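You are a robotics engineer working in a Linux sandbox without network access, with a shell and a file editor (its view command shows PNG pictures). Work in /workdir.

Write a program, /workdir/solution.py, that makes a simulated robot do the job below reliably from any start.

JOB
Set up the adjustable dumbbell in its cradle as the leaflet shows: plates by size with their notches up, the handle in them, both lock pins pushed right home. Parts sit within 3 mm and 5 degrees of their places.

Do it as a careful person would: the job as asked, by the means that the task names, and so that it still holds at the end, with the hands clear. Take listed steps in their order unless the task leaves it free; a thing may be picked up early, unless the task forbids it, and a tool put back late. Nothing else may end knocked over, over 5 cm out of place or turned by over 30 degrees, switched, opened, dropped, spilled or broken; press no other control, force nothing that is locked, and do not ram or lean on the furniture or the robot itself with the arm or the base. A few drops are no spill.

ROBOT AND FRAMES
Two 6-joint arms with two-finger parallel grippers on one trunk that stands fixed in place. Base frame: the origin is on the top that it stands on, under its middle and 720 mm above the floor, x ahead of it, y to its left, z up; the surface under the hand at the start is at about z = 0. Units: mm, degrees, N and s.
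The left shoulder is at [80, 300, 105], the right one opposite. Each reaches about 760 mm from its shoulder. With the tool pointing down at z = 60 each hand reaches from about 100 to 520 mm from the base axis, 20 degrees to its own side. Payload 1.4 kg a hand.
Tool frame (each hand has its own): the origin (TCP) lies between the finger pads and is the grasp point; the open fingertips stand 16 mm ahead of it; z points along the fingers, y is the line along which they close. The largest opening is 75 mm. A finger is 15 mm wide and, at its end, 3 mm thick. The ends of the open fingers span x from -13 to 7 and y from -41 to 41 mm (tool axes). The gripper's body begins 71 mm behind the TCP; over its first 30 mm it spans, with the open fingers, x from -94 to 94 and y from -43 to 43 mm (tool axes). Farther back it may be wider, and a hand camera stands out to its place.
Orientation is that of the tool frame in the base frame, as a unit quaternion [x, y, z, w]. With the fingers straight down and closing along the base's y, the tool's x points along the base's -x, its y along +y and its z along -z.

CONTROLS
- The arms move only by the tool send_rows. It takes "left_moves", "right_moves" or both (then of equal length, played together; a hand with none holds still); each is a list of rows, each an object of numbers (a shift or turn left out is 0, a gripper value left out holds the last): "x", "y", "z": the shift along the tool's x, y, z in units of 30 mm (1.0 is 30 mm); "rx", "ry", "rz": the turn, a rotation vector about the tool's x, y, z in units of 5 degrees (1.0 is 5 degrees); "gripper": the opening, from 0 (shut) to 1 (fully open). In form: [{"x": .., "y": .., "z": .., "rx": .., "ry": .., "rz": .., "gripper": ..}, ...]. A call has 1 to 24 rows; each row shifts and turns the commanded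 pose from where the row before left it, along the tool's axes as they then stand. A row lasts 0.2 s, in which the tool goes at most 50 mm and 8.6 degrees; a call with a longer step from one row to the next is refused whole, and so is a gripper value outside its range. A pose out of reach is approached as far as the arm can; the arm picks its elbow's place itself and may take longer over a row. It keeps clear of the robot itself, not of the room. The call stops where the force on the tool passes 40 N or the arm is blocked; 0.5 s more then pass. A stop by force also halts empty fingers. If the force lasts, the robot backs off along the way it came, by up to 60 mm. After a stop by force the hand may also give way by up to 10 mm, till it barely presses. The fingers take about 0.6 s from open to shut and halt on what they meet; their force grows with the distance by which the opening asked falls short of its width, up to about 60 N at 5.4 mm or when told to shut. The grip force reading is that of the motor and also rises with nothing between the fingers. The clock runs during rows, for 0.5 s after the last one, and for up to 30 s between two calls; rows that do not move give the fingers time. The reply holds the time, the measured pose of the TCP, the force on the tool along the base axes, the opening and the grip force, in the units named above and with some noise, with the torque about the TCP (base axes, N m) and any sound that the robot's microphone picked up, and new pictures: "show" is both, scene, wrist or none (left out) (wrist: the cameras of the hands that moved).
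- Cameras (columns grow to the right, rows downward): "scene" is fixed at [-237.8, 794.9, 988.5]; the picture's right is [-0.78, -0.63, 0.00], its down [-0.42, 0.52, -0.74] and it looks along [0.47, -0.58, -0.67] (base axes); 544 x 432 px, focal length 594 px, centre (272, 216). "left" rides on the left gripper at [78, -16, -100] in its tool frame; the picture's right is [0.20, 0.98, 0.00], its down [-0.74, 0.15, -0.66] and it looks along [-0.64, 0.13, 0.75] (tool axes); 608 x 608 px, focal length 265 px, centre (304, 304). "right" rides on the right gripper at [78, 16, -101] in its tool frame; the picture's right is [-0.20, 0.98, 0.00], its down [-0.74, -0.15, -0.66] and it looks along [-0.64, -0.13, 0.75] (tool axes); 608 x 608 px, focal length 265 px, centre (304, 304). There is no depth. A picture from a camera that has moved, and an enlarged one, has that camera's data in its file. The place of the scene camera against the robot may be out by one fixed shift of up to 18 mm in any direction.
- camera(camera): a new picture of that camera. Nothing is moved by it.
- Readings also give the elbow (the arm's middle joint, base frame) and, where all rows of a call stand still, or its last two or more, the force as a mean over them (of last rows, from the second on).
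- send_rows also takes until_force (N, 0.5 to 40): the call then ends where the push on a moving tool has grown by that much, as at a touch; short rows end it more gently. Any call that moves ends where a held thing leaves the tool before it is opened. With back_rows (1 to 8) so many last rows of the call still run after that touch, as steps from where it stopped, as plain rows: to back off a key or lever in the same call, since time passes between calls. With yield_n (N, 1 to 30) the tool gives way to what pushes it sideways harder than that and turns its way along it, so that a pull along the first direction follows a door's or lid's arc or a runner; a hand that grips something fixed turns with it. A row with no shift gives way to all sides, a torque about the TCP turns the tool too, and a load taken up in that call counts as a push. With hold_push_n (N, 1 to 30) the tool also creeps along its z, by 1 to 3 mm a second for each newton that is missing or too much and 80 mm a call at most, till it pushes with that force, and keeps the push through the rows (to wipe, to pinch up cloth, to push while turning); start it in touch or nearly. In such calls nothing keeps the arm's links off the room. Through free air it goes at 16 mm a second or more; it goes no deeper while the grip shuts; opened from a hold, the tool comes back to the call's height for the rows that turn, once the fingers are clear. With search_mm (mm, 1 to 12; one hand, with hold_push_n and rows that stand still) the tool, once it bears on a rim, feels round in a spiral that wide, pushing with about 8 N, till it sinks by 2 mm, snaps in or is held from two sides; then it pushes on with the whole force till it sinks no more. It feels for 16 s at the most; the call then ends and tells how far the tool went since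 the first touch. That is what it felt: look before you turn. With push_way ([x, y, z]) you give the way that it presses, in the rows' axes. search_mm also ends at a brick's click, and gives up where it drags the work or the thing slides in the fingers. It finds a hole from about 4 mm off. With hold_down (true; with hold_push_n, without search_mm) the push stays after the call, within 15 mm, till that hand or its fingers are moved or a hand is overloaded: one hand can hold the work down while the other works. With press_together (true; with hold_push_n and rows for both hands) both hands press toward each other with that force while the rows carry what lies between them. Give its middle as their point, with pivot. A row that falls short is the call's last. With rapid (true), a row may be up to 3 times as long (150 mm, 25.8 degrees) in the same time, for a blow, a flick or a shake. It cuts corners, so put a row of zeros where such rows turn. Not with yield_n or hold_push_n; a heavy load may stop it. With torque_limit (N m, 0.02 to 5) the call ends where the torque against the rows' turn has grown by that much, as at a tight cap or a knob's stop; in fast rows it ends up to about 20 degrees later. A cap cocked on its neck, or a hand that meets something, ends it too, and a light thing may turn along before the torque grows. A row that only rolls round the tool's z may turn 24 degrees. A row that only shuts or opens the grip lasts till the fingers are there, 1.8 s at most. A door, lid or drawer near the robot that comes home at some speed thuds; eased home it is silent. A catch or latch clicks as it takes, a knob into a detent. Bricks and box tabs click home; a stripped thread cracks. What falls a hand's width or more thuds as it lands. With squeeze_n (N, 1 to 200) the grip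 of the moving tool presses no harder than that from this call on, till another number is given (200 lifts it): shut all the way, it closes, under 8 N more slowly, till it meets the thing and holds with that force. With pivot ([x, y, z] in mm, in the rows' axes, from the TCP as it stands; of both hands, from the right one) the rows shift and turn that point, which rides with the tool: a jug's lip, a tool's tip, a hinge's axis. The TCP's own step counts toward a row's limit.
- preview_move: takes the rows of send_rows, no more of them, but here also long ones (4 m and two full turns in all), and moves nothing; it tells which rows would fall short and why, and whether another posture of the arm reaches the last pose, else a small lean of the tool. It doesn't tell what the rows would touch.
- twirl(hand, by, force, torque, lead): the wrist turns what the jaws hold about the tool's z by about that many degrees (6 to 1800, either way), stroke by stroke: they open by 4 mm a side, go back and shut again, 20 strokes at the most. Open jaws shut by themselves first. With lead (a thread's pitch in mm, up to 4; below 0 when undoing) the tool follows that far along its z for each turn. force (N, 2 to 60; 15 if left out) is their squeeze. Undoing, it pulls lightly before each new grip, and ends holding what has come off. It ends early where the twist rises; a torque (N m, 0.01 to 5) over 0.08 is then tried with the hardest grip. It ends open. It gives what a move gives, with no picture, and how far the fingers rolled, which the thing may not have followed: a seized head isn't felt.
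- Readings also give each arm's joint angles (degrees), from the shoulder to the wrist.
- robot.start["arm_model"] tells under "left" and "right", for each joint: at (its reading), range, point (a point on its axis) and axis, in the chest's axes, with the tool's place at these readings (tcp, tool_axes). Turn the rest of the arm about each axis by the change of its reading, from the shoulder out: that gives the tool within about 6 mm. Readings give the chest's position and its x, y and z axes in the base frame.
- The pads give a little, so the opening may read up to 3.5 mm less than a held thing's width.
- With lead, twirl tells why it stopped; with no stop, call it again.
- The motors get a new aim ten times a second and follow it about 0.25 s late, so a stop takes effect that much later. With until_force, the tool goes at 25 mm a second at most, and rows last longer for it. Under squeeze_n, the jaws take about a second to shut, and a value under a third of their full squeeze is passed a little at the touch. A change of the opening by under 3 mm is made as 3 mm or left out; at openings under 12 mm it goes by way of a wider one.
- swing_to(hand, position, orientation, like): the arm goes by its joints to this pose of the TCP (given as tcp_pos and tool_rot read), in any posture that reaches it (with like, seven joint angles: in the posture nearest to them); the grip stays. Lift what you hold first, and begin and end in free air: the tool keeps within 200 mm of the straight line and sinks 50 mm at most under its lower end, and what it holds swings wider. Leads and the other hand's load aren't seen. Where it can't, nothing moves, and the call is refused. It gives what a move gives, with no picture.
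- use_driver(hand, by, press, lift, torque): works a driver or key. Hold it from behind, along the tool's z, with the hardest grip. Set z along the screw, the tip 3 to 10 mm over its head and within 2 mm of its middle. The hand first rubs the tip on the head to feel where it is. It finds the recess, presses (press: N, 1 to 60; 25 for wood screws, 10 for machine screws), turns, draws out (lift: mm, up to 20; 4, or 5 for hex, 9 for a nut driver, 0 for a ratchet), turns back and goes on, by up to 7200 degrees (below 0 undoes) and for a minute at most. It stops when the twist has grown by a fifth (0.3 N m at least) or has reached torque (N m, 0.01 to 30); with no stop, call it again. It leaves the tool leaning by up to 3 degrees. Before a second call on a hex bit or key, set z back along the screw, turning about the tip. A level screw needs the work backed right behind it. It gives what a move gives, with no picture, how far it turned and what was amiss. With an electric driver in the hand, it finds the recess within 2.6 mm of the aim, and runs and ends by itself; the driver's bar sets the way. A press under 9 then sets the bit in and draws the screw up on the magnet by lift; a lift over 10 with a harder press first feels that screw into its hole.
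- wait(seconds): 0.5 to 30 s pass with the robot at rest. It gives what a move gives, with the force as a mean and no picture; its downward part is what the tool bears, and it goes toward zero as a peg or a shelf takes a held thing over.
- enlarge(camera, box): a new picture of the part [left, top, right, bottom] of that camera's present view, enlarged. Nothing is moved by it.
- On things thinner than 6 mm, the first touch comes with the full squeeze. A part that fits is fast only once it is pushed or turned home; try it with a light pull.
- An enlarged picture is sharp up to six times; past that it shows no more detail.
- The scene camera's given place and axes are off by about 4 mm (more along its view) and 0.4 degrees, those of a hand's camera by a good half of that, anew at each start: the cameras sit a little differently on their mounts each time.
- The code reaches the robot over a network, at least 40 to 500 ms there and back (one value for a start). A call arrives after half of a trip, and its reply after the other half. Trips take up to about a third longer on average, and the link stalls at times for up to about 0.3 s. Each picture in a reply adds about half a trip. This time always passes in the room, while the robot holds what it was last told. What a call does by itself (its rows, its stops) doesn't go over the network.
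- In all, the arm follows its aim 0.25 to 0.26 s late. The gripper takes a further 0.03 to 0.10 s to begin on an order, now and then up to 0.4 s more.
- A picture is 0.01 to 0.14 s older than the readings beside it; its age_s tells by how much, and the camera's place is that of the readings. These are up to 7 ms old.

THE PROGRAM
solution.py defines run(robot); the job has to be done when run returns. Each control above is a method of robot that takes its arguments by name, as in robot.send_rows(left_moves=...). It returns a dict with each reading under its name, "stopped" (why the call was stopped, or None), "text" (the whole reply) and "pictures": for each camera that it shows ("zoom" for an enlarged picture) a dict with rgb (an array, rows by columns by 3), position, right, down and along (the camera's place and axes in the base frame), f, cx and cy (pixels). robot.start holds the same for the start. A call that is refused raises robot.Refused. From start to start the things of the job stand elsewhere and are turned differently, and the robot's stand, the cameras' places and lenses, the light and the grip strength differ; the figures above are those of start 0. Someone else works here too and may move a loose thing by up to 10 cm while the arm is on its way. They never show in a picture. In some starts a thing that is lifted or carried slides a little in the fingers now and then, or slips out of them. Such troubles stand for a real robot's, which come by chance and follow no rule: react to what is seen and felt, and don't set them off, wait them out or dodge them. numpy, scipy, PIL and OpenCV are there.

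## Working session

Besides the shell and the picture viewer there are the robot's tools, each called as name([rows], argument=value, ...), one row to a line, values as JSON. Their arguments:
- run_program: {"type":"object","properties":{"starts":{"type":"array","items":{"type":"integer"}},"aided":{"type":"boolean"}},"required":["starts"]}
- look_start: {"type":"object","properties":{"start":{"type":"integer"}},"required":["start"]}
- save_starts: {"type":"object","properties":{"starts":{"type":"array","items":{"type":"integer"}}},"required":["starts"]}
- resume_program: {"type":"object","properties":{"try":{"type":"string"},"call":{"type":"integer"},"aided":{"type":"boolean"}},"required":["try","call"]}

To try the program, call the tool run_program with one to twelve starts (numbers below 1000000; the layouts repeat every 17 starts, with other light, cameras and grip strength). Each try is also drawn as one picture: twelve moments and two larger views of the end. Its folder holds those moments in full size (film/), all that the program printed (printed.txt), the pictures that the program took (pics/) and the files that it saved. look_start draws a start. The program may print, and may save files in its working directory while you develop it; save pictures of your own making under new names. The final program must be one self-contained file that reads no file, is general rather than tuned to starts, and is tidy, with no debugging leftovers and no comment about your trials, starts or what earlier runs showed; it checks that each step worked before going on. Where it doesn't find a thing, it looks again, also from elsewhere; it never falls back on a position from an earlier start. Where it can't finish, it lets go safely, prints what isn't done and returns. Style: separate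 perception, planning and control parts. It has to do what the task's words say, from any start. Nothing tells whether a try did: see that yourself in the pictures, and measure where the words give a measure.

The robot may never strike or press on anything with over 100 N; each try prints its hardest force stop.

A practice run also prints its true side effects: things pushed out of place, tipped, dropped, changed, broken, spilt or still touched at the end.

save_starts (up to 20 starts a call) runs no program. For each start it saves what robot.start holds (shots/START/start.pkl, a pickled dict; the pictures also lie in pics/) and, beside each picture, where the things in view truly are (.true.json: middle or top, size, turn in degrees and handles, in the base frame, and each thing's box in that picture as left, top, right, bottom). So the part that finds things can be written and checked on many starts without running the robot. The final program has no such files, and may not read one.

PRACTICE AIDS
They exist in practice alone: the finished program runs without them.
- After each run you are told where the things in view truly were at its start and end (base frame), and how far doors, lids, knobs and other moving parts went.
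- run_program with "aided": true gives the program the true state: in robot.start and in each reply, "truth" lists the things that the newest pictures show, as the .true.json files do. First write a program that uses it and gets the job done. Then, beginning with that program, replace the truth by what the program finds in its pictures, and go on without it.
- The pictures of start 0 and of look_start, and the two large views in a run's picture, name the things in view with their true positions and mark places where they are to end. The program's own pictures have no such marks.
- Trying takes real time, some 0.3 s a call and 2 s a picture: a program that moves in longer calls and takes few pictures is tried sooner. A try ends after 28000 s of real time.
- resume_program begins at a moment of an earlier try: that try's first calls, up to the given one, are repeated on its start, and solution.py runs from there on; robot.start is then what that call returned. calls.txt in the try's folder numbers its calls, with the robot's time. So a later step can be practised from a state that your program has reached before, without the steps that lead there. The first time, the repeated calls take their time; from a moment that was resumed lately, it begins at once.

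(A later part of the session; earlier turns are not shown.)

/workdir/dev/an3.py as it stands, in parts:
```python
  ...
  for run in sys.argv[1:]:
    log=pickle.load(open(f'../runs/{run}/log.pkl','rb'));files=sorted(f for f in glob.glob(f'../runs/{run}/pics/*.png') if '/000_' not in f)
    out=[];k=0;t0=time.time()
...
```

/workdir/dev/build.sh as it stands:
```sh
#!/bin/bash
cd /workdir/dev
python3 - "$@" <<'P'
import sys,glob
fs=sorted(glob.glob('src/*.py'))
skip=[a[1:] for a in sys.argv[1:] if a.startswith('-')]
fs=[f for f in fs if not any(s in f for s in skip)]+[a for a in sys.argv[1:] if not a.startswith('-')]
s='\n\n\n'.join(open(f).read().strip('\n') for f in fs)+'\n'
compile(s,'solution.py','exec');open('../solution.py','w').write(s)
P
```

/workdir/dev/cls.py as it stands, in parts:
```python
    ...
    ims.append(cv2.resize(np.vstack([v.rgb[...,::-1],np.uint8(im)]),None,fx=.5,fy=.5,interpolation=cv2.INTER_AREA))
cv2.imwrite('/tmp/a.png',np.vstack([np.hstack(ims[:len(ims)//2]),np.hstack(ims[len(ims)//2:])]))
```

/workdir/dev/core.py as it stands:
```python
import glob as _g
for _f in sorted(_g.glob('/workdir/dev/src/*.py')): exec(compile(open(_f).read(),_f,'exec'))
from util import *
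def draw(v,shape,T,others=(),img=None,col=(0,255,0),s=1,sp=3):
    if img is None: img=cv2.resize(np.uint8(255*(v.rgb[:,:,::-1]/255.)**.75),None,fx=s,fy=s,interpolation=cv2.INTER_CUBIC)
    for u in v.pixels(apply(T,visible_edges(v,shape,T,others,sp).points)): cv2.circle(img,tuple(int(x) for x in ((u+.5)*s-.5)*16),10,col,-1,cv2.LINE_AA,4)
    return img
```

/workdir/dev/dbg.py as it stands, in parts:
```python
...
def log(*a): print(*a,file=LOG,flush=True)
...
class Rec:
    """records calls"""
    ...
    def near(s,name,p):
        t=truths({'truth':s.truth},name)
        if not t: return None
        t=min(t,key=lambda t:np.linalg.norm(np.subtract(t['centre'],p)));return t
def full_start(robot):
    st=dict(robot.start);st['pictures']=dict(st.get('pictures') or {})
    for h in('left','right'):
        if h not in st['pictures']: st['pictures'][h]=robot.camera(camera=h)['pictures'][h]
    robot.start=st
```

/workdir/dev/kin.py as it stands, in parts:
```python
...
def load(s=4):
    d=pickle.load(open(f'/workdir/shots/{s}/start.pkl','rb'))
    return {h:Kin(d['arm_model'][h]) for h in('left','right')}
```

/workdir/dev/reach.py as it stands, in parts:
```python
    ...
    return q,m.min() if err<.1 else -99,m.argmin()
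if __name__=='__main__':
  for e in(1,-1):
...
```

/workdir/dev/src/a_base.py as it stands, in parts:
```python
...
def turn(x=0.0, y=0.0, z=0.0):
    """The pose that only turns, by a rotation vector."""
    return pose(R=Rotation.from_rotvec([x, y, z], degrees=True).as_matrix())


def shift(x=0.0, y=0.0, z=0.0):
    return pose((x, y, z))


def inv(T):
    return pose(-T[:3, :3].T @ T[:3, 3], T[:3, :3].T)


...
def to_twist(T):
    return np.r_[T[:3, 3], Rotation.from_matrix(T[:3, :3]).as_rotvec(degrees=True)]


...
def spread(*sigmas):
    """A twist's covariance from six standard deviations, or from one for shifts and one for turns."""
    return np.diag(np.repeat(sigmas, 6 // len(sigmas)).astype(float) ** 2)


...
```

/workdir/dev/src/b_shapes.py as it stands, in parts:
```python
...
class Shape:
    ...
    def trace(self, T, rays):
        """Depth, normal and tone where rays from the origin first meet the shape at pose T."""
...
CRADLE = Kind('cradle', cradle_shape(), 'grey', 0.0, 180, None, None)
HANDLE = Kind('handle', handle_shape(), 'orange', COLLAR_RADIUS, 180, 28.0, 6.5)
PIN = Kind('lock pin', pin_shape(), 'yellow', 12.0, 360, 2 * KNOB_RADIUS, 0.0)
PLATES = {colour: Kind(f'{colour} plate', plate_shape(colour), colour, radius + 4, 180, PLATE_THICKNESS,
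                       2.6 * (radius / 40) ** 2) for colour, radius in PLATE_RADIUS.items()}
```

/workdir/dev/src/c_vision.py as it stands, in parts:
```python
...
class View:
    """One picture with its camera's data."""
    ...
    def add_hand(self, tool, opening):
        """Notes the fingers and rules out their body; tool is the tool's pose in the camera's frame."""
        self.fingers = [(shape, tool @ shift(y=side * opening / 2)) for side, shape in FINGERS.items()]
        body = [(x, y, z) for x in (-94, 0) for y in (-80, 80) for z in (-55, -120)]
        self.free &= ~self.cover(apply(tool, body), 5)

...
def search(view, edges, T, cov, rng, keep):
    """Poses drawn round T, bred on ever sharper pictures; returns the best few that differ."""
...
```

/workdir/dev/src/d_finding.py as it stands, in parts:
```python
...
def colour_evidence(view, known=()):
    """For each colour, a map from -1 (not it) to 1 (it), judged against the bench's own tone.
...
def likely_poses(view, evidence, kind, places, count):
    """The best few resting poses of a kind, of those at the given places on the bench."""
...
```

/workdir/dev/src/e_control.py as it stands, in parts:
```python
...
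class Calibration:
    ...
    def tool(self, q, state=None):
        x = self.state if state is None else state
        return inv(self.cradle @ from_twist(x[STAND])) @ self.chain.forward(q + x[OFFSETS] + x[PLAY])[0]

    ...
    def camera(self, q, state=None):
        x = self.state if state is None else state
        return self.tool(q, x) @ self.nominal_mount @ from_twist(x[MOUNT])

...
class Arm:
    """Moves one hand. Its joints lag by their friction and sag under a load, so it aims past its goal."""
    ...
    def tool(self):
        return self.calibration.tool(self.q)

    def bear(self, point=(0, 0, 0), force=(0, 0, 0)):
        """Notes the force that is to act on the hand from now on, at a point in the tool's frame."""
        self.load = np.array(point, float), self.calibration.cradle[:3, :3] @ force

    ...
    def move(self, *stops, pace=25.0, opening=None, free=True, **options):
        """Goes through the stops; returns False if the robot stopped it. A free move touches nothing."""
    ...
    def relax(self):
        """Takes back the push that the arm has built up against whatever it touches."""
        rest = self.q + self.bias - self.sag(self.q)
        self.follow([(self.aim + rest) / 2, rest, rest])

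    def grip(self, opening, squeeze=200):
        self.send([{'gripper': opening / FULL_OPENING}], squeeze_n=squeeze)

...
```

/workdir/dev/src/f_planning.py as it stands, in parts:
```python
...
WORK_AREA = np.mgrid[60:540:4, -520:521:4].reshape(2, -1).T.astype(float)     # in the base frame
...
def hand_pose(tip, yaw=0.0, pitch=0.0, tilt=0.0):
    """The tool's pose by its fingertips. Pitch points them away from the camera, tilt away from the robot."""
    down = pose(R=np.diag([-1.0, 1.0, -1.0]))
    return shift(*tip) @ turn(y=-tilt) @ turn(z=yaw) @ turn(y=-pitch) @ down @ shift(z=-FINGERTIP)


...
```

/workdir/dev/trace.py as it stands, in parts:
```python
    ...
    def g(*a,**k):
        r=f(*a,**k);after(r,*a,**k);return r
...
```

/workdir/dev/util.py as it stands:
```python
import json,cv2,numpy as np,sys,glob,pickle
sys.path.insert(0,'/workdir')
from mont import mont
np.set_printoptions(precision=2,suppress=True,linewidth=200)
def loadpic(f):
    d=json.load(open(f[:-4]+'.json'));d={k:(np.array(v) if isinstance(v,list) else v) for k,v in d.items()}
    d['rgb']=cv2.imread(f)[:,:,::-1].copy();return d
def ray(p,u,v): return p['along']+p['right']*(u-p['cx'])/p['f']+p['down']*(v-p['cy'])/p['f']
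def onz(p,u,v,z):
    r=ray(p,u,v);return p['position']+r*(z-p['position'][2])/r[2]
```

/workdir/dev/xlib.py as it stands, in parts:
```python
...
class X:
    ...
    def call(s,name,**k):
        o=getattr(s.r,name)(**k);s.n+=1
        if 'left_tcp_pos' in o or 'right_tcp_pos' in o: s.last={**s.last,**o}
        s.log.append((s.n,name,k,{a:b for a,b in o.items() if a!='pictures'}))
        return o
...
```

```bash
cd /workdir/runs/014_start1; grep -v '  orient.*[0-9] $' log.txt | cut -c1-170 | sed 's/  */ /g' | head -190
```

```text
== ('take_bearings', (1,)) call 0 t 0.0 real 0
 go 1 l [396. 295. 160.] err [-0. -0.3 0.2 -0.1 -3.8 0.2] F [ 1.4 0.1 -0.2] w 75.0 
 go 2 l [237. 120. 166.] err [-1.3 2.4 -1.6 0.4 0.3 -0.1] F [ 0.3 0.6 -0.6] w 75.0 
 go 4 l [-24. 61. 130.] err [ 0.2 -1.8 -0.3 -0.4 -0.1 -0.2] F [-2.2 0.7 -1.2] w 75.0 
 go 6 l [-21. 115. 160.] err [-0.4 0.1 1.2 -0. -0.1 -0. ] F [-0.6 -0.2 -0.3] w 75.0 
 go 8 l [ 15. 139. 160.] err [ 1.2 0.7 -1.2 0.2 -0.3 -0. ] F [-0.8 0.8 0.1] w 75.0 
== ('take_bearings', (-1,)) call 9 t None real 17
 go 10 l [-35. 310. 165.] err [-0.7 -1.4 0.7 -0.2 0. -0.1] F [ 1.2 -0.7 0.1] w 75.0 
 go 11 r [ 399. -295. 160.] err [ 5.7 -0. -1.2 0.2 -5.4 -0.4] F [ 1.8 -0.1 -0.1] w 75.0 
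 go 12 r [ 237. -120. 166.] err [-4.6 -5. -0.9 -0.9 0.9 0. ] F [1.8 1.1 1.5] w 75.0 
 orient 13 r 0.32 927 NO
 orient 13 r 0.21 933 NO
 orient 13 r 0.20 1085 NO
 go 14 r [ 287. -280. 166.] err [-1.3 0.5 -2.1 0.2 0.9 -0.1] F [-0.8 0.9 -1.5] w 75.0 
 orient 15 r 0.25 867 NO
 orient 15 r 0.24 1000 NO
 orient 15 r 0.22 869 NO
 go 16 r [ 187. -121. 156.] err [-0.2 -1.6 -0.8 -0.2 -0.4 0. ] F [0.6 1. 0.2] w 75.0 
 orient 17 r 0.23 913 NO
 go 18 r [-24. -61. 130.] err [-0.6 0.1 -0.6 -0.1 0.3 0.1] F [-1.4 -0.4 -1. ] w 75.0 
 go 20 r [ -21. -115. 160.] err [ 0.3 0. 2.5 0.2 -0.6 0. ] F [-0.1 0.1 0.2] w 75.0 
 go 22 r [ 15. -139. 160.] err [ 0.4 0. -1.3 -0.5 0.3 -0. ] F [-0.4 -0.3 -1.2] w 75.0 
== ('seat_plate', ('red', 1, 5)) call 23 t None real 62
 go 24 r [ -14. -277. 164.] err [-2.4 0.8 0.2 0. 0.1 -0.1] F [ 0.3 -0.1 0.9] w 75.0 
 go 25 l [-63. 291. 165.] err [ 1. 0.9 -0.6 0.5 0.2 0.1] F [ 0.3 0. -0.7] w 75.0 
 sight 26 red 0.42 81 [101.6 293.2 43.7 0.1 0. 1. ] true-est [3.4 0.8 1.3] y-90.0 t0
 sight 26 red 0.27 147 [124.8 299.7 43.7 -0.3 -0. -6. ] true-est [-19.8 -5.7 1.3] y-90.0 t0
 sight 26 red 0.26 53 [ 96.2 167.6 44.9 -0.2 0. -27.8] true-est [ 8.8 12.4 0.1] y-90.0 t0
 sight 26 red 0.29 102 [154.3 294.7 44.1 0. 0. 2.3] true-est [-49.3 -0.7 0.9] y-90.0 t0
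 sight 26 red 0.26 53 [ 96.2 167.6 44.9 -0.2 0. -27.8] true-est [ 8.8 12.4 0.1] y-90.0 t0
 sight 26 red 0.46 45 [105.7 182.2 44.7 0.1 0.1 2.8] true-est [-0.7 -2.2 0.3] y-90.0 t0
 found red plate [[102.0, 293.0, 44.0, 0.0, 0.0, 1.0]]
 sight 26 blue 0.31 108 [115.3 253.9 49.4 -0.4 -0. -2.3] true-est [-10.3 2.1 1.6] y-90.0 t0
 sight 26 blue 0.40 102 [ 93.1 255.1 50.4 -0.1 -0. -4.2] true-est [11.9 0.9 0.6] y-90.0 t0
 sight 26 blue 0.26 108 [141.3 244. 50.4 0.2 -0. -0.1] true-est [-36.3 12. 0.6] y-90.0 t0
 sight 26 blue 0.25 106 [164.1 248.3 49.9 -0.2 0. -4.1] true-est [-59.1 7.7 1.1] y-90.0 t0
 sight 26 blue 0.34 134 [ 92.2 373.8 49.3 -0.2 0. 14.2] true-est [12.8 -3.8 1.7] y-90.0 t0
 sight 26 blue 0.58 157 [114.6 372.8 47. 0.2 -0.2 0.8] true-est [-9.6 -2.8 4. ] y-90.0 t0
 sight 26 blue 0.25 79 [110.9 397.1 50.5 0. 0. 29. ] true-est [ -5.9 -27.1 0.5] y-90.0 t0
 sight 26 blue 0.31 103 [152.6 379.9 50.1 0.1 0.1 14.3] true-est [-47.6 -9.9 0.9] y-90.0 t0
 found blue plate [[93.0, 255.0, 50.0, -0.0, -0.0, -4.0]]
 sight 26 black 0.61 173 [106.2 331.6 56.2 0.4 0.2 0.7] true-est [-1.2 0.4 0.8] y-90.0 t0
 sight 26 black 0.38 169 [133.6 335.9 55.8 -0.1 0. 0.6] true-est [-28.6 -3.9 1.2] y-90.0 t0
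 sight 26 black 0.53 171 [ 90.1 328.5 60.1 0.7 0. 1.4] true-est [14.9 3.5 -3.1] y-90.0 t0
 sight 26 black 0.29 159 [161.3 344.1 55.7 -0.2 0. 5.3] true-est [-56.3 -12.1 1.3] y-90.0 t0
 sight 26 black 0.37 114 [101.8 239.4 56.4 -0.3 -0.1 -72.5] true-est [ 3.2 -21.4 0.6] y-90.0 t0
 sight 26 black 0.29 120 [ 98.6 233.6 55.6 -0.2 0.1 -41. ] true-est [ 6.4 -15.6 1.4] y-90.0 t0
 found black plate [[106.0, 332.0, 56.0, 0.0, 0.0, 1.0]]
 go 27 l [ 77. 293. 144.] err [-0.6 0.9 0.4 0.2 -0.1 0.2] F [ 2.3 -0.1 1.8] w 27.0 
 orient 28 l 0.56 95 NO
 sight 28 red 0.50 87 [105.5 293.3 45. -0.2 -0.2 1.1] true-est [-0.5 0.7 0. ] y-90.0 t0
 go 29 l [ 81. 293. 108.] err [-0.2 -2.4 0.5 -0.4 0.2 -0.6] F [0. 1.1 0.8] w 27.0 
 orient 30 l 0.58 86 NO
 sight 30 red 0.39 97 [106.5 292.3 45.5 -0.3 -0.3 1.1] true-est [-1.5 1.7 -0.5] y-90.0 t0
 go 31 l [ 82. 292. 89.] err [-0.2 2.6 -0.3 0.2 -0.2 0.5] F [-0.2 -0.1 -0.1] w 27.0 
 grip 32 0 9.6 
 go 33 l [ 74. 294. 203.] err [-0.9 -1. -0.9 -0.3 0.6 0. ] F [-0.4 0. -4.7] w 9.6 
 go 34 l [-33. 151. 203.] err [-0.4 -0.3 -1.6 -0.2 -0.1 -0.3] F [ 0.2 0.8 -4.5] w 9.6 
 sight 35 red 0.47 72 [ -0.4 151.7 163.3 0.4 -12.3 -0.5] true-est [-0.6 1.3 -1.3] y-90.0 t12
 go 36 l [-25. 152. 146.] err [-0.5 -0.8 0.8 -0.2 0.1 -0.3] F [-1.6 -0.1 -1.6] w 9.6 
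 sight 37 red 0.40 76 [ -0.4 148.2 103.9 -0.4 -0.2 -0.5] true-est [-1.6 0.8 0.1] y-90.0 t0
 go 38 l [-24. 153. 136.] err [ 0.6 1.1 -0.1 0.2 -0.2 0.1] F [ 1.1 -0.8 -1.9] w 9.6 
 sight 39 red 0.43 73 [ 0.5 153.8 92.9 0.1 0.1 -0. ] true-est [-1.5 1.2 -0.9] y-89.0 t1
 go 40 l [-24. 153. 134.] err [ 0.3 -1. 1.6 -0.1 -0. 0.1] F [ 0.6 -1.1 -2.6] w 9.6 
 sight 41 red 0.41 73 [ 0.8 153.6 93. -0.1 0.1 0.4] true-est [-0.8 0.4 -1. ] y-89.0 t1
 go 42 l [-24. 152. 132.] err [-0.3 0.7 -1.5 0.3 -0. 0.2] F [ 1.5 -0.3 -2.1] w 9.6 
 sight 43 red 0.33 79 [ -0.5 153.7 87.7 0.1 0.1 0.1] true-est [-0.5 0.3 -0.7] y-89.0 t1
 sight 43 red 0.46 82 [-12.8 152.9 80.7 -0.4 12.5 0.1] true-est [11.8 1.1 6.3] y-89.0 t1
 go 44 l [-22. 152. 133.] err [-0.3 -0.3 0.1 -0.2 0.4 0.1] F [ 1.2 -0.7 -2.7] w 9.6 
 sight 45 red 0.27 105 [ -0.9 152.6 87.2 -0.2 0.5 -0.3] true-est [9.9 1.4 8.8] y-89.0 t12
 sight 45 red 0.43 106 [ -0. 152.2 93.4 -0.3 -2.2 -0.5] true-est [9. 1.8 2.6] y-89.0 t12
 go 46 l [-21. 153. 105.] err [-0.3 0. 6.2 -0.1 -0.3 -0.1] F [-3.3 -0.1 5.8] w 9.6 
 sight 47 red 0.42 92 [ -0.3 150.7 71.4 -0.4 0.1 -0.5] true-est [9.3 1.3 1.6] y-89.0 t10
 go 48 l [-22. 155. 104.] err [-0.6 -2.1 7.2 -0.6 -0.6 -0.6] F [-1.9 -1.6 1.7] w 9.6 
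 sight 49 red 0.45 87 [ -0.6 151.3 71.1 -0.8 -0.3 -0.8] true-est [8.6 1.7 1.9] y-89.0 t10
 go 50 l [-22. 151. 104.] err [-2. -0.5 6.3 -0.6 -0.4 -0.6] F [-3.9 1.5 4.1] w 9.6 
 sight 51 red 0.40 88 [ -0.9 150.9 71.1 -0.7 -0.6 -0.5] true-est [8.9 2.1 1.9] y-89.0 t11
 sight 51 red 0.43 99 [ -8.6 150.4 70. -0.8 6.3 -0.4] true-est [16.6 2.6 3. ] y-89.0 t11
 go 52 l [-19. 156. 103.] err [-8.4 -2.3 4.7 -0.8 1.5 -1.4] F [-2.8 0. 2.8] w 9.6 
 sight 53 red 0.42 82 [-10.6 151.1 67.3 -0.8 1.6 -1.7] true-est [16.6 1.9 4.7] y-90.0 t15
 grip 55 16 15.6 
 go 56 l [-32. 153. 150.] err [ 1.3 0.6 0.6 0.1 -0.2 -0.3] F [-1.7 0.8 -0.9] w 15.6 
 sight 57 red 0.46 78 [ 0.5 152.7 62.3 -0.1 0.3 -0.1] true-est [-0.5 0.3 2.7] y-90.0 t14
== ('seat_plate', ('red', 1, 4)) call 57 t None real 130
 go 58 l [-64. 292. 165.] err [ 1.3 -0.6 0.5 0.2 0.2 0.1] F [-1. 0.6 -0.3] w 75.0 
 sight 59 red 0.29 44 [ 97.5 167.5 44.9 -0.1 0. -27.5] true-est [ 7.5 12.5 0.1] y-90.0 t0
 found red plate []
 sight 59 blue 0.60 157 [113.4 372.7 46.8 0.1 -0.1 1. ] true-est [-8.4 -2.7 4.2] y-90.0 t0
 sight 59 blue 0.29 69 [ 88.1 381.3 50. -0. -0. 19.4] true-est [ 16.9 -11.3 1. ] y-90.0 t0
 sight 59 blue 0.24 97 [116.3 396.1 49.3 -0.1 -0. 43. ] true-est [-11.3 -26.1 1.7] y-90.0 t0
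 sight 59 blue 0.38 105 [165.1 383.3 49.7 -0.2 0. 22.3] true-est [-60.1 -13.3 1.3] y-90.0 t0
 found blue plate []
 sight 59 black 0.34 134 [107.1 234.6 56.4 -0.2 -0. -51.9] true-est [ -2.1 -16.6 0.6] y-90.0 t0
 sight 59 black 0.40 120 [109.4 226.9 56.1 -0.1 0. -21. ] true-est [-4.4 -8.9 0.9] y-90.0 t0
 found black plate []
 go 60 l [-167. 135. 154.] err [ 0.7 1.4 -0.5 -0.1 -0.6 0.1] F [ 0.7 -0.6 0.1] w 75.0 
 found red plate []
 sight 61 blue 0.29 168 [115.2 391.9 49.7 -0.2 -0. 20.4] true-est [-10.2 -21.9 1.3] y-90.0 t0
 sight 61 blue 0.24 168 [137.6 405.5 49.5 -0. 0. 19.3] true-est [-32.6 -35.5 1.5] y-90.0 t0
 sight 61 blue 0.42 102 [ 95.2 378. 49.5 0.4 0. 28.7] true-est [ 9.8 -8. 1.5] y-90.0 t0
 sight 61 blue 0.22 170 [159.9 414.3 49.9 -0.2 -0. 23.4] true-est [-54.9 -44.3 1.1] y-90.0 t0
 sight 61 blue 0.41 78 [140.4 381.8 50.5 0.1 0. 30.3] true-est [-35.4 -11.8 0.5] y-90.0 t0
 sight 61 blue 0.45 65 [125.1 359. 49.9 -0.1 -0.1 44.2] true-est [-20.1 11. 1.1] y-90.0 t0
 sight 61 blue 0.43 82 [185.4 406.4 49.9 0.1 0. 29.3] true-est [-80.4 -36.4 1.1] y-90.0 t0
 sight 61 blue 0.22 144 [161. 391.9 50.3 0.1 0. 29.6] true-est [-56. -21.9 0.7] y-90.0 t0
 found blue plate [[95.0, 378.0, 49.0, 0.0, 0.0, 29.0]]
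 sight 61 black 0.19 133 [-97.8 -65.3 55.3 0. -0.1 -39.3] true-est [ 202.8 -190.7 1.7] y-90.0 t0
 found black plate []
 go 62 l [-162. 344. 154.] err [ 1.6 -0.6 2. -0.4 -0.5 -0.3] F [0.6 0. 0.6] w 75.0 
 found red plate []
 found blue plate []
 found black plate []
 go 64 l [-20. 409. 166.] err [ 1.3 0.7 -1.2 0.2 0.2 -0. ] F [-0.7 -0.4 -1.1] w 75.0 
 orient 65 l 0.00 0 NO
 found red plate []
 sight 65 blue 0.18 101 [145.5 250.4 50.2 -0.1 -0. -28.9] true-est [-40.5 5.6 0.8] y-90.0 t0
 found blue plate []
 sight 65 black 0.67 67 [108.1 217.8 54.3 0.2 0.1 -0.5] true-est [-3.1 0.2 2.7] y-90.0 t0
 sight 65 black 0.37 60 [131.6 209.9 55.3 0.1 -0. -5.3] true-est [-26.6 8.1 1.7] y-90.0 t0
 sight 65 black 0.22 77 [ 94. 216.6 57.1 0. -0. 64.9] true-est [11. 1.4 -0.1] y-90.0 t0
 sight 65 black 0.46 64 [103.2 215.8 55.3 0.1 0.2 21.3] true-est [1.8 2.2 1.7] y-90.0 t0
 found black plate [[108.0, 218.0, 54.0, 0.0, 0.0, -0.0]]
 go 66 l [-18. 130. 165.] err [-1.4 1.5 -1. -0.2 0.5 0. ] F [-0.7 1.6 -0.9] w 75.0 
 sight 67 red 0.38 126 [ 92.6 182.9 44.1 -0.1 0. 1.9] true-est [12.4 -2.9 0.9] y-90.0 t0
 sight 67 red 0.36 157 [112.5 191.3 42.9 0. -0.1 -14.1] true-est [ -7.5 -11.3 2.1] y-90.0 t0
 sight 67 red 0.32 86 [ 98. 188.7 44. 0.1 0. 20. ] true-est [ 7. -8.7 1. ] y-90.0 t0
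 sight 67 red 0.31 94 [153.9 186.5 44.2 0.2 0. 17.1] true-est [-48.9 -6.5 0.8] y-90.0 t0
 found red plate [[93.0, 183.0, 44.0, -0.0, 0.0, 2.0]]
 found blue plate []
 found black plate []
 go 68 l [ 68. 182. 144.] err [-0.1 -2.4 -1.2 -0.2 0.3 -0.5] F [ 1.8 -1.1 0.7] w 27.6 
 sight 69 red 0.39 86 [ 95.5 177.8 44.3 0.1 0. 1.2] true-est [9.5 2.2 0.7] y-90.0 t0
 go 70 l [ 71. 177. 107.] err [-1. -0.7 1.3 0.2 -0.1 -0.3] F [1.1 0.4 0.1] w 27.6 
 sight 71 red 0.41 91 [ 94.9 180.3 44.3 0.1 -0. 1.4] true-est [10.1 -0.3 0.7] y-90.0 t0
 go 72 l [ 70. 180. 87.] err [ 0.4 -0.3 -0.1 0. -0.1 -0.1] F [0. 0.1 2.3] w 27.6 
 grip 73 0 0.0 
 grip 74 27 27.0 
TROUBLE 74 the grip missed the red plate
== ('seat_plate', ('red', 1, 4)) call 74 t 168.0 real 166
 go 75 l [ 71. 179. 160.] err [-0.3 0.1 0.4 -0.2 0. -0.3] F [-1.2 0.1 -1.4] w 27.0 
 go 76 l [ 70. 180. 144.] err [-0.1 -0.5 -1. -0. -0.1 0.2] F [ 2. -0.5 1.9] w 27.0 
 sight 77 red 0.51 85 [102.1 178.4 45.2 0. -0. 0.8] true-est [ 2.9 1.6 -0.2] y-90.0 t0
 go 78 l [ 78. 178. 108.] err [-0.5 -0.7 0.8 -0.3 0. 0.1] F [-1.4 0.2 1. ] w 27.0 
 sight 79 red 0.44 92 [102.3 178.4 45.3 -0. -0. 0.9] true-est [ 2.7 1.6 -0.3] y-90.0 t0
 go 80 l [ 78. 178. 88.] err [ 0.8 1.3 0.2 0.4 -0.1 -0.2] F [-0.3 0.3 0.7] w 27.0 
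 grip 81 0 9.6 
 go 82 l [ 70. 179. 203.] err [ 0. -0.9 -2.3 -0.2 0.8 0.2] F [ 0.5 0.5 -4.4] w 9.6 
 go 83 l [-32. 136. 203.] err [-1.4 0.6 0.7 -0.3 0. 0.2] F [ 1.2 -0.7 -1.7] w 9.6 
 sight 84 red 0.37 67 [ -0.8 137.2 166.8 0. -10.3 -0.1] true-est [ 2.8 0.8 -0.8] y-91.0 t12
 sight 84 red 0.57 61 [ 2. 137.8 168.2 0.5 -13.8 -0.2] true-est [-0. 0.2 -2.2] y-91.0 t12
 go 85 l [-26. 137. 146.] err [ 0.1 -0.7 -0.5 -0.4 -0.2 -0.3] F [-0.5 -0.4 -2.8] w 9.6 
 sight 86 red 0.42 58 [ -0.4 134.7 103.5 -0.5 -0.2 -0.7] true-est [-0.6 0.3 -2.5] y-91.0 t2
 go 87 l [-26. 139. 136.] err [ 1. 0.3 -0.3 0.1 0. 0.1] F [-0.4 -1.1 -2.3] w 9.6 
 sight 88 red 0.43 61 [ 0.8 139.2 93.3 0.1 -0.1 0. ] true-est [-0.8 -0.2 -2.3] y-90.0 t2
 go 89 l [-26. 139. 119.] err [-1.1 -1.1 0.6 -0.1 0.1 -0.1] F [ 1.3 -1.3 -1.7] w 9.6 
 sight 90 red 0.48 66 [ -0.4 139.1 76.3 0. 0.1 0.1] true-est [-0.6 -0.1 -2.3] y-90.0 t2
 grip 92 16 15.6 
 go 93 l [-27. 139. 150.] err [ 1.1 1.3 0.9 0.3 0.2 -0.2] F [-0.9 1.3 -0.8] w 15.6 
 sight 94 red 0.56 76 [ 0.4 139. 61.7 0. 1.4 -0. ] true-est [-0.4 0. 0.3] y-90.0 t0
== ('seat_plate', ('red', -1, 5)) call 94 t None real 189
 go 95 l [-35. 310. 164.] err [ 1.6 -1.2 0.9 0.2 -0.3 -0.3] F [ 0.7 -0.2 -0.2] w 15.6 
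 go 96 r [ -42. -257. 165.] err [ 1. -1. -1.6 -0.4 -0.1 0.1] F [-0.5 -0.2 -0.9] w 75.0 
 sight 97 red 0.39 79 [ 93.6 -293.5 43.7 -0.1 -0. -8.5] true-est [11.4 -0.5 1.3] y-90.0 t0
 sight 97 red 0.37 151 [ 116.4 -294.6 43. 0. 0. -0.3] true-est [-11.4 0.6 2. ] y-90.0 t0
 sight 97 red 0.25 88 [ 140.1 -302.6 43.4 -0. -0. -7.1] true-est [-35.1 8.6 1.6] y-90.0 t0
 found red plate [[94.0, -294.0, 44.0, -0.0, -0.0, -9.0]]
 sight 97 blue 0.36 169 [ 104.3 -335.7 50.1 0.2 -0. 5.2] true-est [0.7 3.7 0.9] y-90.0 t0
 sight 97 blue 0.26 126 [ 90. -343.3 50.2 -0.1 -0. -41.7] true-est [15. 11.3 0.8] y-90.0 t0
 sight 97 blue 0.23 167 [ 127.1 -340.5 49.9 0.3 -0. -10.9] true-est [-22.1 8.5 1.1] y-90.0 t0
 sight 97 blue 0.25 128 [ 95.4 -347.4 48.6 -0.2 0. -71.4] true-est [ 9.6 15.4 2.4] y-90.0 t0
 sight 97 blue 0.53 81 [ 100.8 -216.2 49.7 -0.3 0.1 2.2] true-est [ 4.2 -1.8 1.3] y-90.0 t0
 sight 97 blue 0.31 84 [ 76.5 -217.8 50. -0.3 -0. 1.4] true-est [28.5 -0.2 1. ] y-90.0 t0
 found blue plate [[104.0, -336.0, 50.0, 0.0, -0.0, 5.0]]
 found black plate []
 go 98 r [ 69. -290. 144.] err [-1.1 -1.7 1.5 -0.2 -0.1 -0.3] F [1.4 0.2 1.1] w 27.0 
 orient 99 r 0.61 64 NO
 sight 99 red 0.51 166 [ 100.8 -294.9 45.4 -0.6 -0.1 -0.6] true-est [ 4.2 0.9 -0.4] y-90.0 t0
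 go 100 r [ 76. -295. 108.] err [-0.2 0.4 -0.3 0.2 0.4 0.2] F [ 0.8 -0.2 0.9] w 27.0 
 orient 101 r 0.62 78 NO
 sight 101 red 0.50 83 [ 98.9 -294.7 45.1 -0.7 -0. -0.3] true-est [ 6.1 0.7 -0.1] y-90.0 t0
 go 102 r [ 74. -295. 88.] err [ 0.2 -0.6 0.1 -0.2 0. 0.2] F [0.5 0.6 0.4] w 27.0 
 grip 103 0 9.6 
 go 104 r [ 66. -296. 203.] err [ 0.6 -0.3 -0.6 0.1 -0.2 0.3] F [-0.1 0. -3. ] w 9.6 
 go 105 r [ -32. -150. 203.] err [-0.2 0.3 -2.7 -0.2 0.2 -0.2] F [-0.6 -0.4 -4.1] w 9.6 
 sight 106 red 0.38 54 [ -0. -147.8 163.7 -0.1 -9.4 -0.2] true-est [ 3. -0.2 -0.7] y-89.0 t11
 sight 106 red 0.43 56 [ 1.8 -148.1 165. -0.2 -12.3 0. ] true-est [ 1.2 0.1 -2. ] y-89.0 t11
 go 107 r [ -27. -152. 144.] err [ 0.1 1.5 0.4 0.5 -0.2 -0.2] F [-0.4 0.1 -2.1] w 9.6 
 sight 108 red 0.35 56 [ 0.9 -148.4 103.7 0.7 -0.2 -0.2] true-est [ 0.1 -0.6 -1.7] y-90.0 t2
 sight 108 red 0.36 56 [ 0.8 -148.4 103.8 0.7 -0.3 -0.3] true-est [ 0.2 -0.6 -1.8] y-90.0 t2
 go 109 r [ -27. -154. 134.] err [ 1.1 -1.3 1. -0.3 -0.4 -0.2] F [ 0.9 1.5 -2.3] w 9.6 
```

View /workdir/runs/014_start1/film.png

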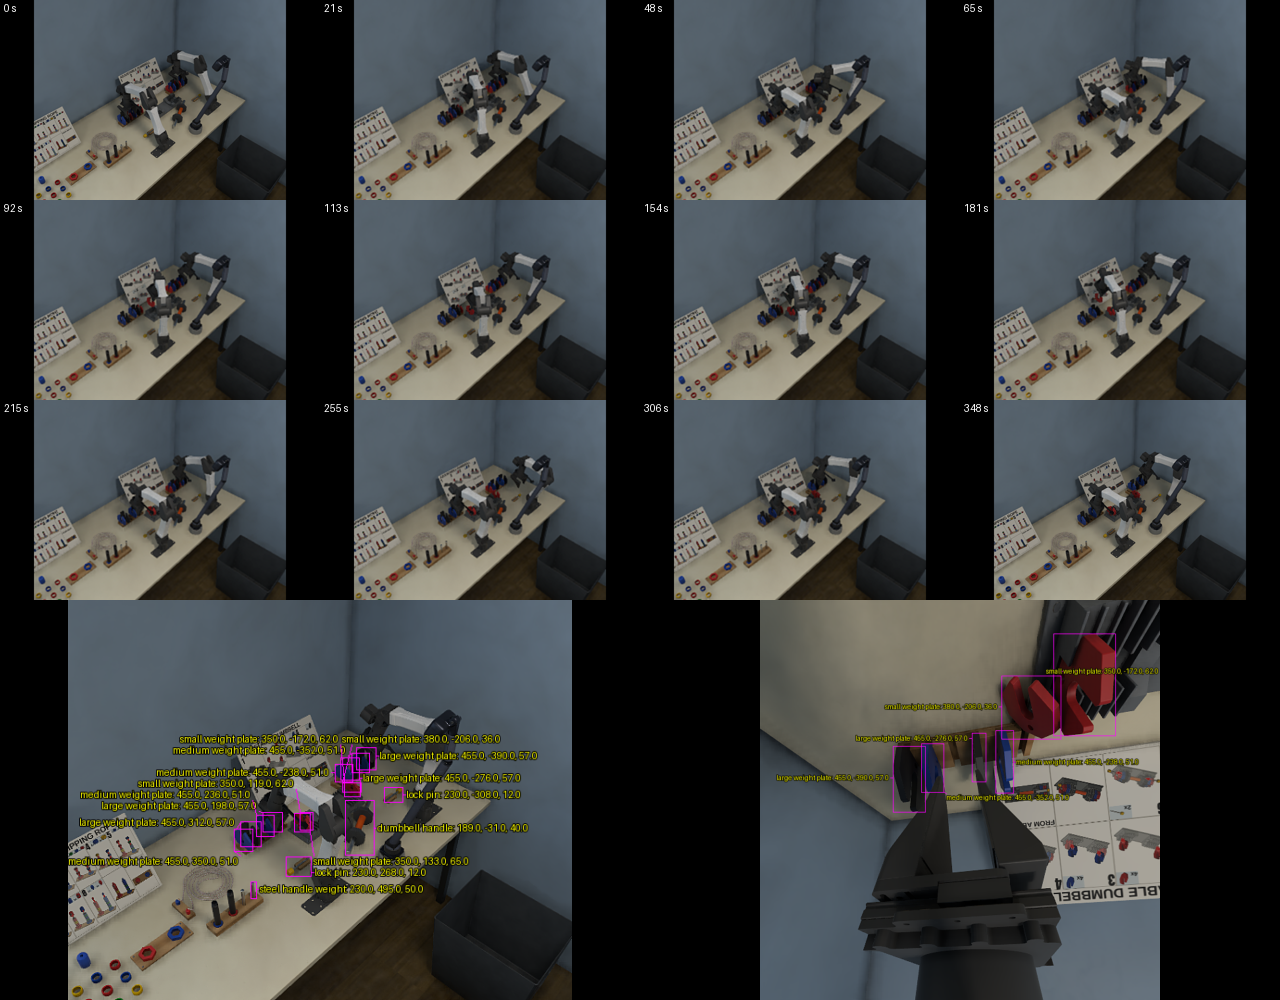

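```bash
cd /workdir/runs/014_start1; grep -v '  orient.*[0-9] $' log.txt | cut -c1-200 | sed 's/  */ /g' | grep -B9 -A3 'TROUBLE.*slipped'; cat > /workdir/dev/show.py <<'P'
"""show.py run cols scale crop call..."""
from core import *
import re,os
KIND={k.colour:k for k in[HANDLE,PIN,*PLATES.values()]}
def getview(run,n):
    tr=pickle.load(open(f'../runs/{run}/trace.pkl','rb'));fs=[f for f in sorted(glob.glob(f'../runs/{run}/pics/*.png'),key=lambda f:int(os.path.basename(f).split('_')[0])) if re.search('(left|right)\.png',f)]
    fs=fs[len(fs)-len(tr['views']):];k=[v[0] for v in tr['views']].index(n);_,side,(P,w,M),fits=tr['views'][k]
    v=View(loadpic(fs[k]));v.pose=P;v.add_hand(inv(M),w);v.fits=fits;v.file=fs[k];v.doubt=spread(.7,.15);v.mount=M;v.width=w;return v
if __name__=='__main__':
    run=sys.argv[1];cols=int(sys.argv[2]);s=float(sys.argv[3]);crop=eval(sys.argv[4]);ims=[]
    for n in sys.argv[5:]:
        v=getview(run,int(n));im=cv2.resize(np.uint8(255*(v.rgb[:,:,::-1]/255.)**.7),None,fx=s,fy=s,interpolation=cv2.INTER_CUBIC)
        if v.fits:
            c,T,_=max(v.fits,key=lambda f:f[2]);draw(v,KIND[c].shape,inv(v.pose)@T,img=im,s=s)
        im=im[int(crop[1]*s):int(crop[3]*s),int(crop[0]*s):int(crop[2]*s)].copy();cv2.putText(im,n,(4,16),0,.55,(0,255,255));ims.append(im)
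    ims+=[ims[0]*0]*(-len(ims)%cols);cv2.imwrite('/tmp/a.png',np.vstack([np.hstack(ims[k:k+cols]) for k in range(0,len(ims),cols)]))
P
cd /workdir/dev; python3 -W ignore show.py 014_start1 4 1.15 "(130,80,480,460)" 26 28 69 71 41 45 47 57
```

```text
left_tcp_pos: [315.5, 288.5, 168.7]
left_tool_rot: [-0.026, 0.983, -0.026, 0.182]
left_contact_force: [0.5, 0.4, 0.5]
left_wrist_torque: [-0.02, -0.01, -0.01]
left_width: 15.6
left_gripper_force: 0.1
left_joint angles: [0.5, -12.6, 0.0, 105.9, 65.7, 87.8, 3.9]
left_elbow: [21.9, 300.0, 3
 grip 136 0 0.0 
TROUBLE 136 the red plate slipped out of the fingers
== ('seat_plate', ('red', -1, 4)) call 136 t 282.9 real 268
 go 137 r [ -44. -257. 164.] err [-11. -2.9 -2.8 -0.8 3.5 -0. ] F [1.1 1.4 0.4] w 75.0 
 sight 138 red 0.17 48 [ 21.9 -201.7 44. -0. -0. 12.8] true-est [ 8.1 15.7 -8. ] y-69.0 t90
```

View /tmp/a.png

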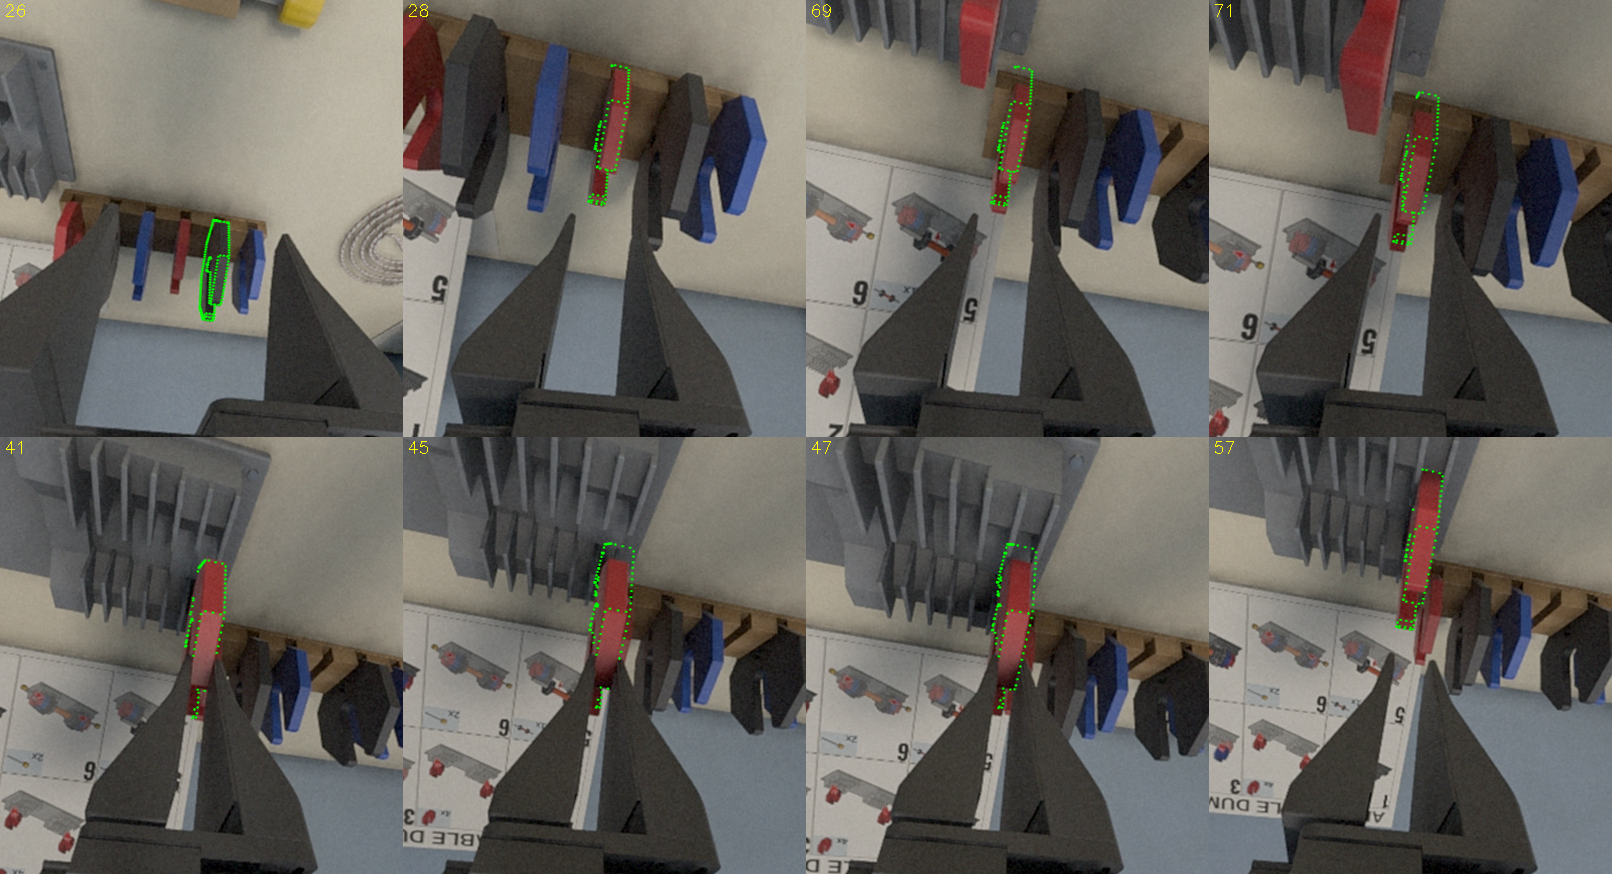

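```bash
cd /workdir/runs/014_start1; grep -v '  orient.*[0-9] $' log.txt | cut -c1-260 | sed 's/  */ /g' | grep -B22 'TROUBLE.*slipped' | head -14; python3 - <<'P'
import pickle
calls,st=pickle.load(open('calls.pkl','rb'))
for c in calls[131:136]: print(c[0],c[1],len(c[2].get('right_moves',[])),{k:v for k,v in c[3].items() if k.startswith(('right_tcp','right_w','right_g','stop','time','soun'))})
print(calls[134][3].keys())
P
sed -n 1,3p calls.txt | cut -c1-200; ls film
```

```text
 sight 128 black 0.36 86 [ 135.7 -371.3 56.1 0.1 -0. -52.3] true-est [-30.7 1.3 0.9] y-90.0 t0
 sight 128 black 0.22 129 [ 119.4 -342.7 55.6 -0.2 0.1 -57. ] true-est [-14.4 -27.3 1.4] y-90.0 t0
 sight 128 black 0.29 75 [ 151.6 -390.7 56. 0.1 -0. -51.8] true-est [-46.6 20.7 1. ] y-90.0 t0
 sight 128 black 0.35 116 [ 108. -322.6 56.1 -0. 0. -60.8] true-est [ -3. -47.4 0.9] y-90.0 t0
 found black plate [[136.0, -371.0, 56.0, 0.0, -0.0, -52.0]]
 go 129 r [ 86. -191. 142.] err [-0.4 1.8 0.2 0.1 -0. 0. ] F [-0.4 -0.8 0.2] w 27.3 
 sight 130 red 0.53 84 [ 107.6 -180.8 42. 0.3 -0.1 2. ] true-est [-2.6 0.8 3. ] y-90.0 t0
 go 131 r [ 83. -182. 105.] err [ 0.3 0.2 -1.1 -0.3 0.1 0.2] F [1.7 0.2 0.6] w 27.3 
 sight 132 red 0.51 83 [ 108.2 -180.1 42.2 0.3 -0.1 2.4] true-est [-3.2 0.1 2.8] y-90.0 t0
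 go 133 r [ 84. -181. 85.] err [ 0.6 1.2 0.8 0. -0.1 0.2] F [0.6 0.4 0.7] w 27.3 
 grip 134 0 9.8 
 go 135 r [ 75. -180. 203.] err [10.6 1.9 -8.7 0.8 -0.8 -0.6] F [ 0. -1.1 -1.8] w 0.0 STOPPED stopped in row 7 (right hand): the held thing left the tool; the commanded pose is now the measured one q [18. 3. 87. 53. 97. 11.]
time: 282.0
left_tcp_pos: [315.5, 288.5, 168.7]
132 camera 0 {'stopped': None}
133 send_rows 5 {'stopped': None, 'time': 278.5, 'right_tcp_pos': [434.8, -192.5, 94.6], 'right_wrist_torque': [0.01, 0.02, 0.01], 'right_width': 27.3, 'right_gripper_force': 0.1}
134 send_rows 1 {'stopped': None, 'time': 280.0, 'right_tcp_pos': [434.3, -192.5, 93.3], 'right_wrist_torque': [0.0, 0.07, -0.18], 'right_width': 9.8, 'right_gripper_force': 57.6}
135 send_rows 9 {'stopped': 'stopped in row 7 (right hand): the held thing left the tool; the commanded pose is now the measured one', 'time': 282.0, 'right_tcp_pos': [434.5, -191.1, 206.9], 'right_wrist_torque': [0.02, -0.02, 0.02], 'right_width': 0.0, 'right_gripper_force': 40.9, 'stopped in row 7 (right hand)': 'the held thing left the tool; the commanded pose is now the measured one'}
136 send_rows 1 {'stopped': None, 'time': 282.9, 'right_tcp_pos': [434.7, -191.5, 206.2], 'right_wrist_torque': [0.0, -0.01, 0.02], 'right_width': 0.0, 'right_gripper_force': 40.6}
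dict_keys(['stopped', 'time', 'left_tcp_pos', 'left_tool_rot', 'left_contact_force', 'left_wrist_torque', 'left_width', 'left_gripper_force', 'left_joint angles', 'left_elbow', 'right_tcp_pos', 'right_tool_rot', 'right_contact_force', 'right_wrist_torque', 'right_width', 'right_gripper_force', 'right_joint angles', 'right_elbow', "right joints allow a turn about the tool's z of", 'chest position', 'chest axes', 'stopped in row 7 (right hand)', 'truth'])
1 1.9 s send_rows
2 4.9 s send_rows
3 5.2 s camera
00_0s.png
01_21s.png
02_48s.png
03_65s.png
04_92s.png
05_113s.png
06_154s.png
07_181s.png
08_215s.png
09_255s.png
10_306s.png
11_348s.png
```

```bash
cd /workdir/dev; cat > e9.py <<'P'
def run(r):
    global robot
    robot=Rec(r);full_start(robot)
    d=pickle.loads(pickle.load(open('/workdir/runs/014_start1/trace.pkl','rb'))['states'][136][1])
    a=Arm(robot,'right');c=a.calibration;c.state,c.cov,c.nominal_mount,c.cradle=d['arms'][-1][:4]
    C=np.array([350,-20,0.])
    for k,depth in enumerate([30,30,30,12,12,12,30,30,12,12]):
        robot.camera(camera='right');t=robot.near('small',(455,-200,45));P=shift(*(t['centre']-C))
        if abs(P[2,3]-45)>3: log('not in rack',t);break
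        G=hand_pose((-21,0,40-depth),0,20)
        a.move(shift(z=5)@P@G,pace=8);a.move(P@G,pace=5);a.grip(0);H=inv(a.tool)@P;a.bear(H[:3,3],(0,0,-2.6))
        for name,stops in(('up',[shift(z=25)@P@G,shift(z=120)@P@turn(y=-12)@G]),('side',[shift(-30,-60,120)@P@turn(y=-12)@G,shift(z=120)@P@turn(y=-12)@G]),('down',[shift(z=45)@P@G])):
            ok=a.move(*stops,pace=20);robot.camera(camera='right');W=a.tool@H;t=robot.near('small',W[:3,3]+C)
            log(k,depth,name,robot.n,ok,a.width,(t['centre']-C-W[:3,3]).round(1),t['yaw'],t['tilt'],a.stopped or '')
            if a.width<5: return
        for dz in(40,38):
            robot.camera(camera='right');t=robot.near('small',(a.tool@H)[:3,3]+C);a.move(shift(*(np.array([105,-180,45+dz])+C-t['centre']))@a.tool,pace=5)
        a.move(shift(z=-37)@a.tool,pace=5,free=False);a.bear();a.relax();a.grip(27)
P
./build.sh dbg.py e9.py
```

```text
(no output)
```

resume_program(try="014_start1", call=133, aided=true)

```text
start 1: the program ran to its end; ended at 287 s after 8 calls; force stops 0; side effects: none; picture: runs/015_start1/film.png
truly, at the start (base frame, mm): large weight plate middle [455.0, 312.0, 57.0], turned -90.0 degrees; large weight plate middle [455.0, 198.0, 57.0], turned -90.0 degrees; medium weight plate middle [455.0, 350.0, 51.0], turned -90.0 degrees; medium weight plate middle [455.0, 236.0, 51.0], turned -90.0 degrees; small weight plate middle [455.0, 160.0, 45.0], turned -90.0 degrees; small weight plate middle [455.0, 274.0, 45.0], turned -90.0 degrees; lock pin middle [230.0, 268.0, 12.0], turned -1.0 degrees; large weight plate middle [455.0, -390.0, 57.0], turned -90.0 degrees; large weight plate middle [455.0, -276.0, 57.0], turned -90.0 degrees; medium weight plate middle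 [455.0, -238.0, 51.0], turned -90.0 degrees; medium weight plate middle [455.0, -352.0, 51.0], turned -90.0 degrees; small weight plate middle [455.0, -200.0, 45.0], turned -90.0 degrees; small weight plate middle [455.0, -314.0, 45.0], turned -90.0 degrees; lock pin middle [230.0, -308.0, 12.0], turned -179.0 degrees; dumbbell handle middle [189.0, -31.0, 40.0], turned -65.0 degrees; steel handle weight middle [230.0, 495.0, 50.0], turned -90.0 degrees
truly, at the end (base frame, mm): large weight plate middle [455.0, 312.0, 57.0], turned -90.0 degrees; large weight plate middle [455.0, 198.0, 57.0], turned -90.0 degrees; medium weight plate middle [455.0, 350.0, 51.0], turned -90.0 degrees; medium weight plate middle [455.0, 236.0, 51.0], turned -90.0 degrees; small weight plate middle [350.0, 119.0, 62.0], turned -90.0 degrees; small weight plate middle [350.0, 133.0, 65.0], turned -90.0 degrees; lock pin middle [230.0, 268.0, 12.0], turned -1.0 degrees; large weight plate middle [455.0, -390.0, 57.0], turned -90.0 degrees; large weight plate middle [455.0, -276.0, 57.0], turned -90.0 degrees; medium weight plate middle [455.0, -238.0, 51.0], turned -90.0 degrees; medium weight plate middle [455.0, -352.0, 51.0], turned -90.0 degrees; small weight plate middle [447.0, -200.0, 45.0], turned -90.0 degrees; small weight plate middle [350.0, -173.0, 62.0], turned -90.0 degrees; lock pin middle [230.0, -308.0, 12.0], turned -179.0 degrees; dumbbell handle middle [189.0, -31.0, 40.0], turned -65.0 degrees; steel handle weight middle [230.0, 495.0, 50.0], turned -90.0 degrees
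```

```bash
cd /workdir/runs; cat 015*/log.txt | cut -c1-200
```

```text
0 30 up 8 False 0.0 [ -19.4   -5.2 -114.4] -90.0 0 stopped in row 6 (right hand): the held thing left the tool; the commanded pose is now the measured one
```

```bash
cd /workdir/dev; export OMP_NUM_THREADS=1; cat > t1.py <<'P'
from show import *
ims=[]
st=pickle.load(open('../runs/014_start1/calls.pkl','rb'))[1]
for n in(3,13,15,17):
    v=getview('014_start1',n);v.pose=v.reported
    ev=colour_evidence(v);g=likely_poses(v,ev,CRADLE,WORK_AREA[::3],3);print([to_twist(T)[[0,1,5]] for T in g])
    im=draw(v,CRADLE.shape,inv(v.pose)@g[0]);ims.append(np.vstack([im[:420],cv2.cvtColor(np.uint8(127*ev['grey']+127),8)[:420]]))
cv2.imwrite('/tmp/a.png',cv2.resize(np.hstack(ims),None,fx=.62,fy=.62,interpolation=cv2.INTER_AREA))
P
python3 -W ignore t1.py; grep cal ../runs/014_start1/log.txt | tail -3 | cut -c1-150
```

```text
[array([360., -16.,   6.]), array([ 288., -100.,   66.]), array([384., -76.,   6.])]
[array([368.,  68.,  -6.]), array([ 416., -208.,   24.]), array([ 436., -172.,   54.])]
[array([ 480., -136.,  -90.]), array([ 276., -100.,   72.]), array([ 432., -184.,   66.])]
[array([ 416., -148.,   60.]), array([360.,  -4.,   0.]), array([ 480., -160.,   60.])]
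cal [-0.4  0.5  0.2  0.1  2.4 -4.   0.9 -1.  -1.2 -0.1  0.   0.  -3.2  6.8  1.  -0.1  0.5 -4.5]
cal [ -1.   -0.1   1.    4.3   0.3   2.7  -0.2   0.5   0.6  -0.1  -0.1  -0.1 -26.4 -19.6   1.8   0.2   0.4  -1. ]
END calls 160 t 348.2 real 331
```

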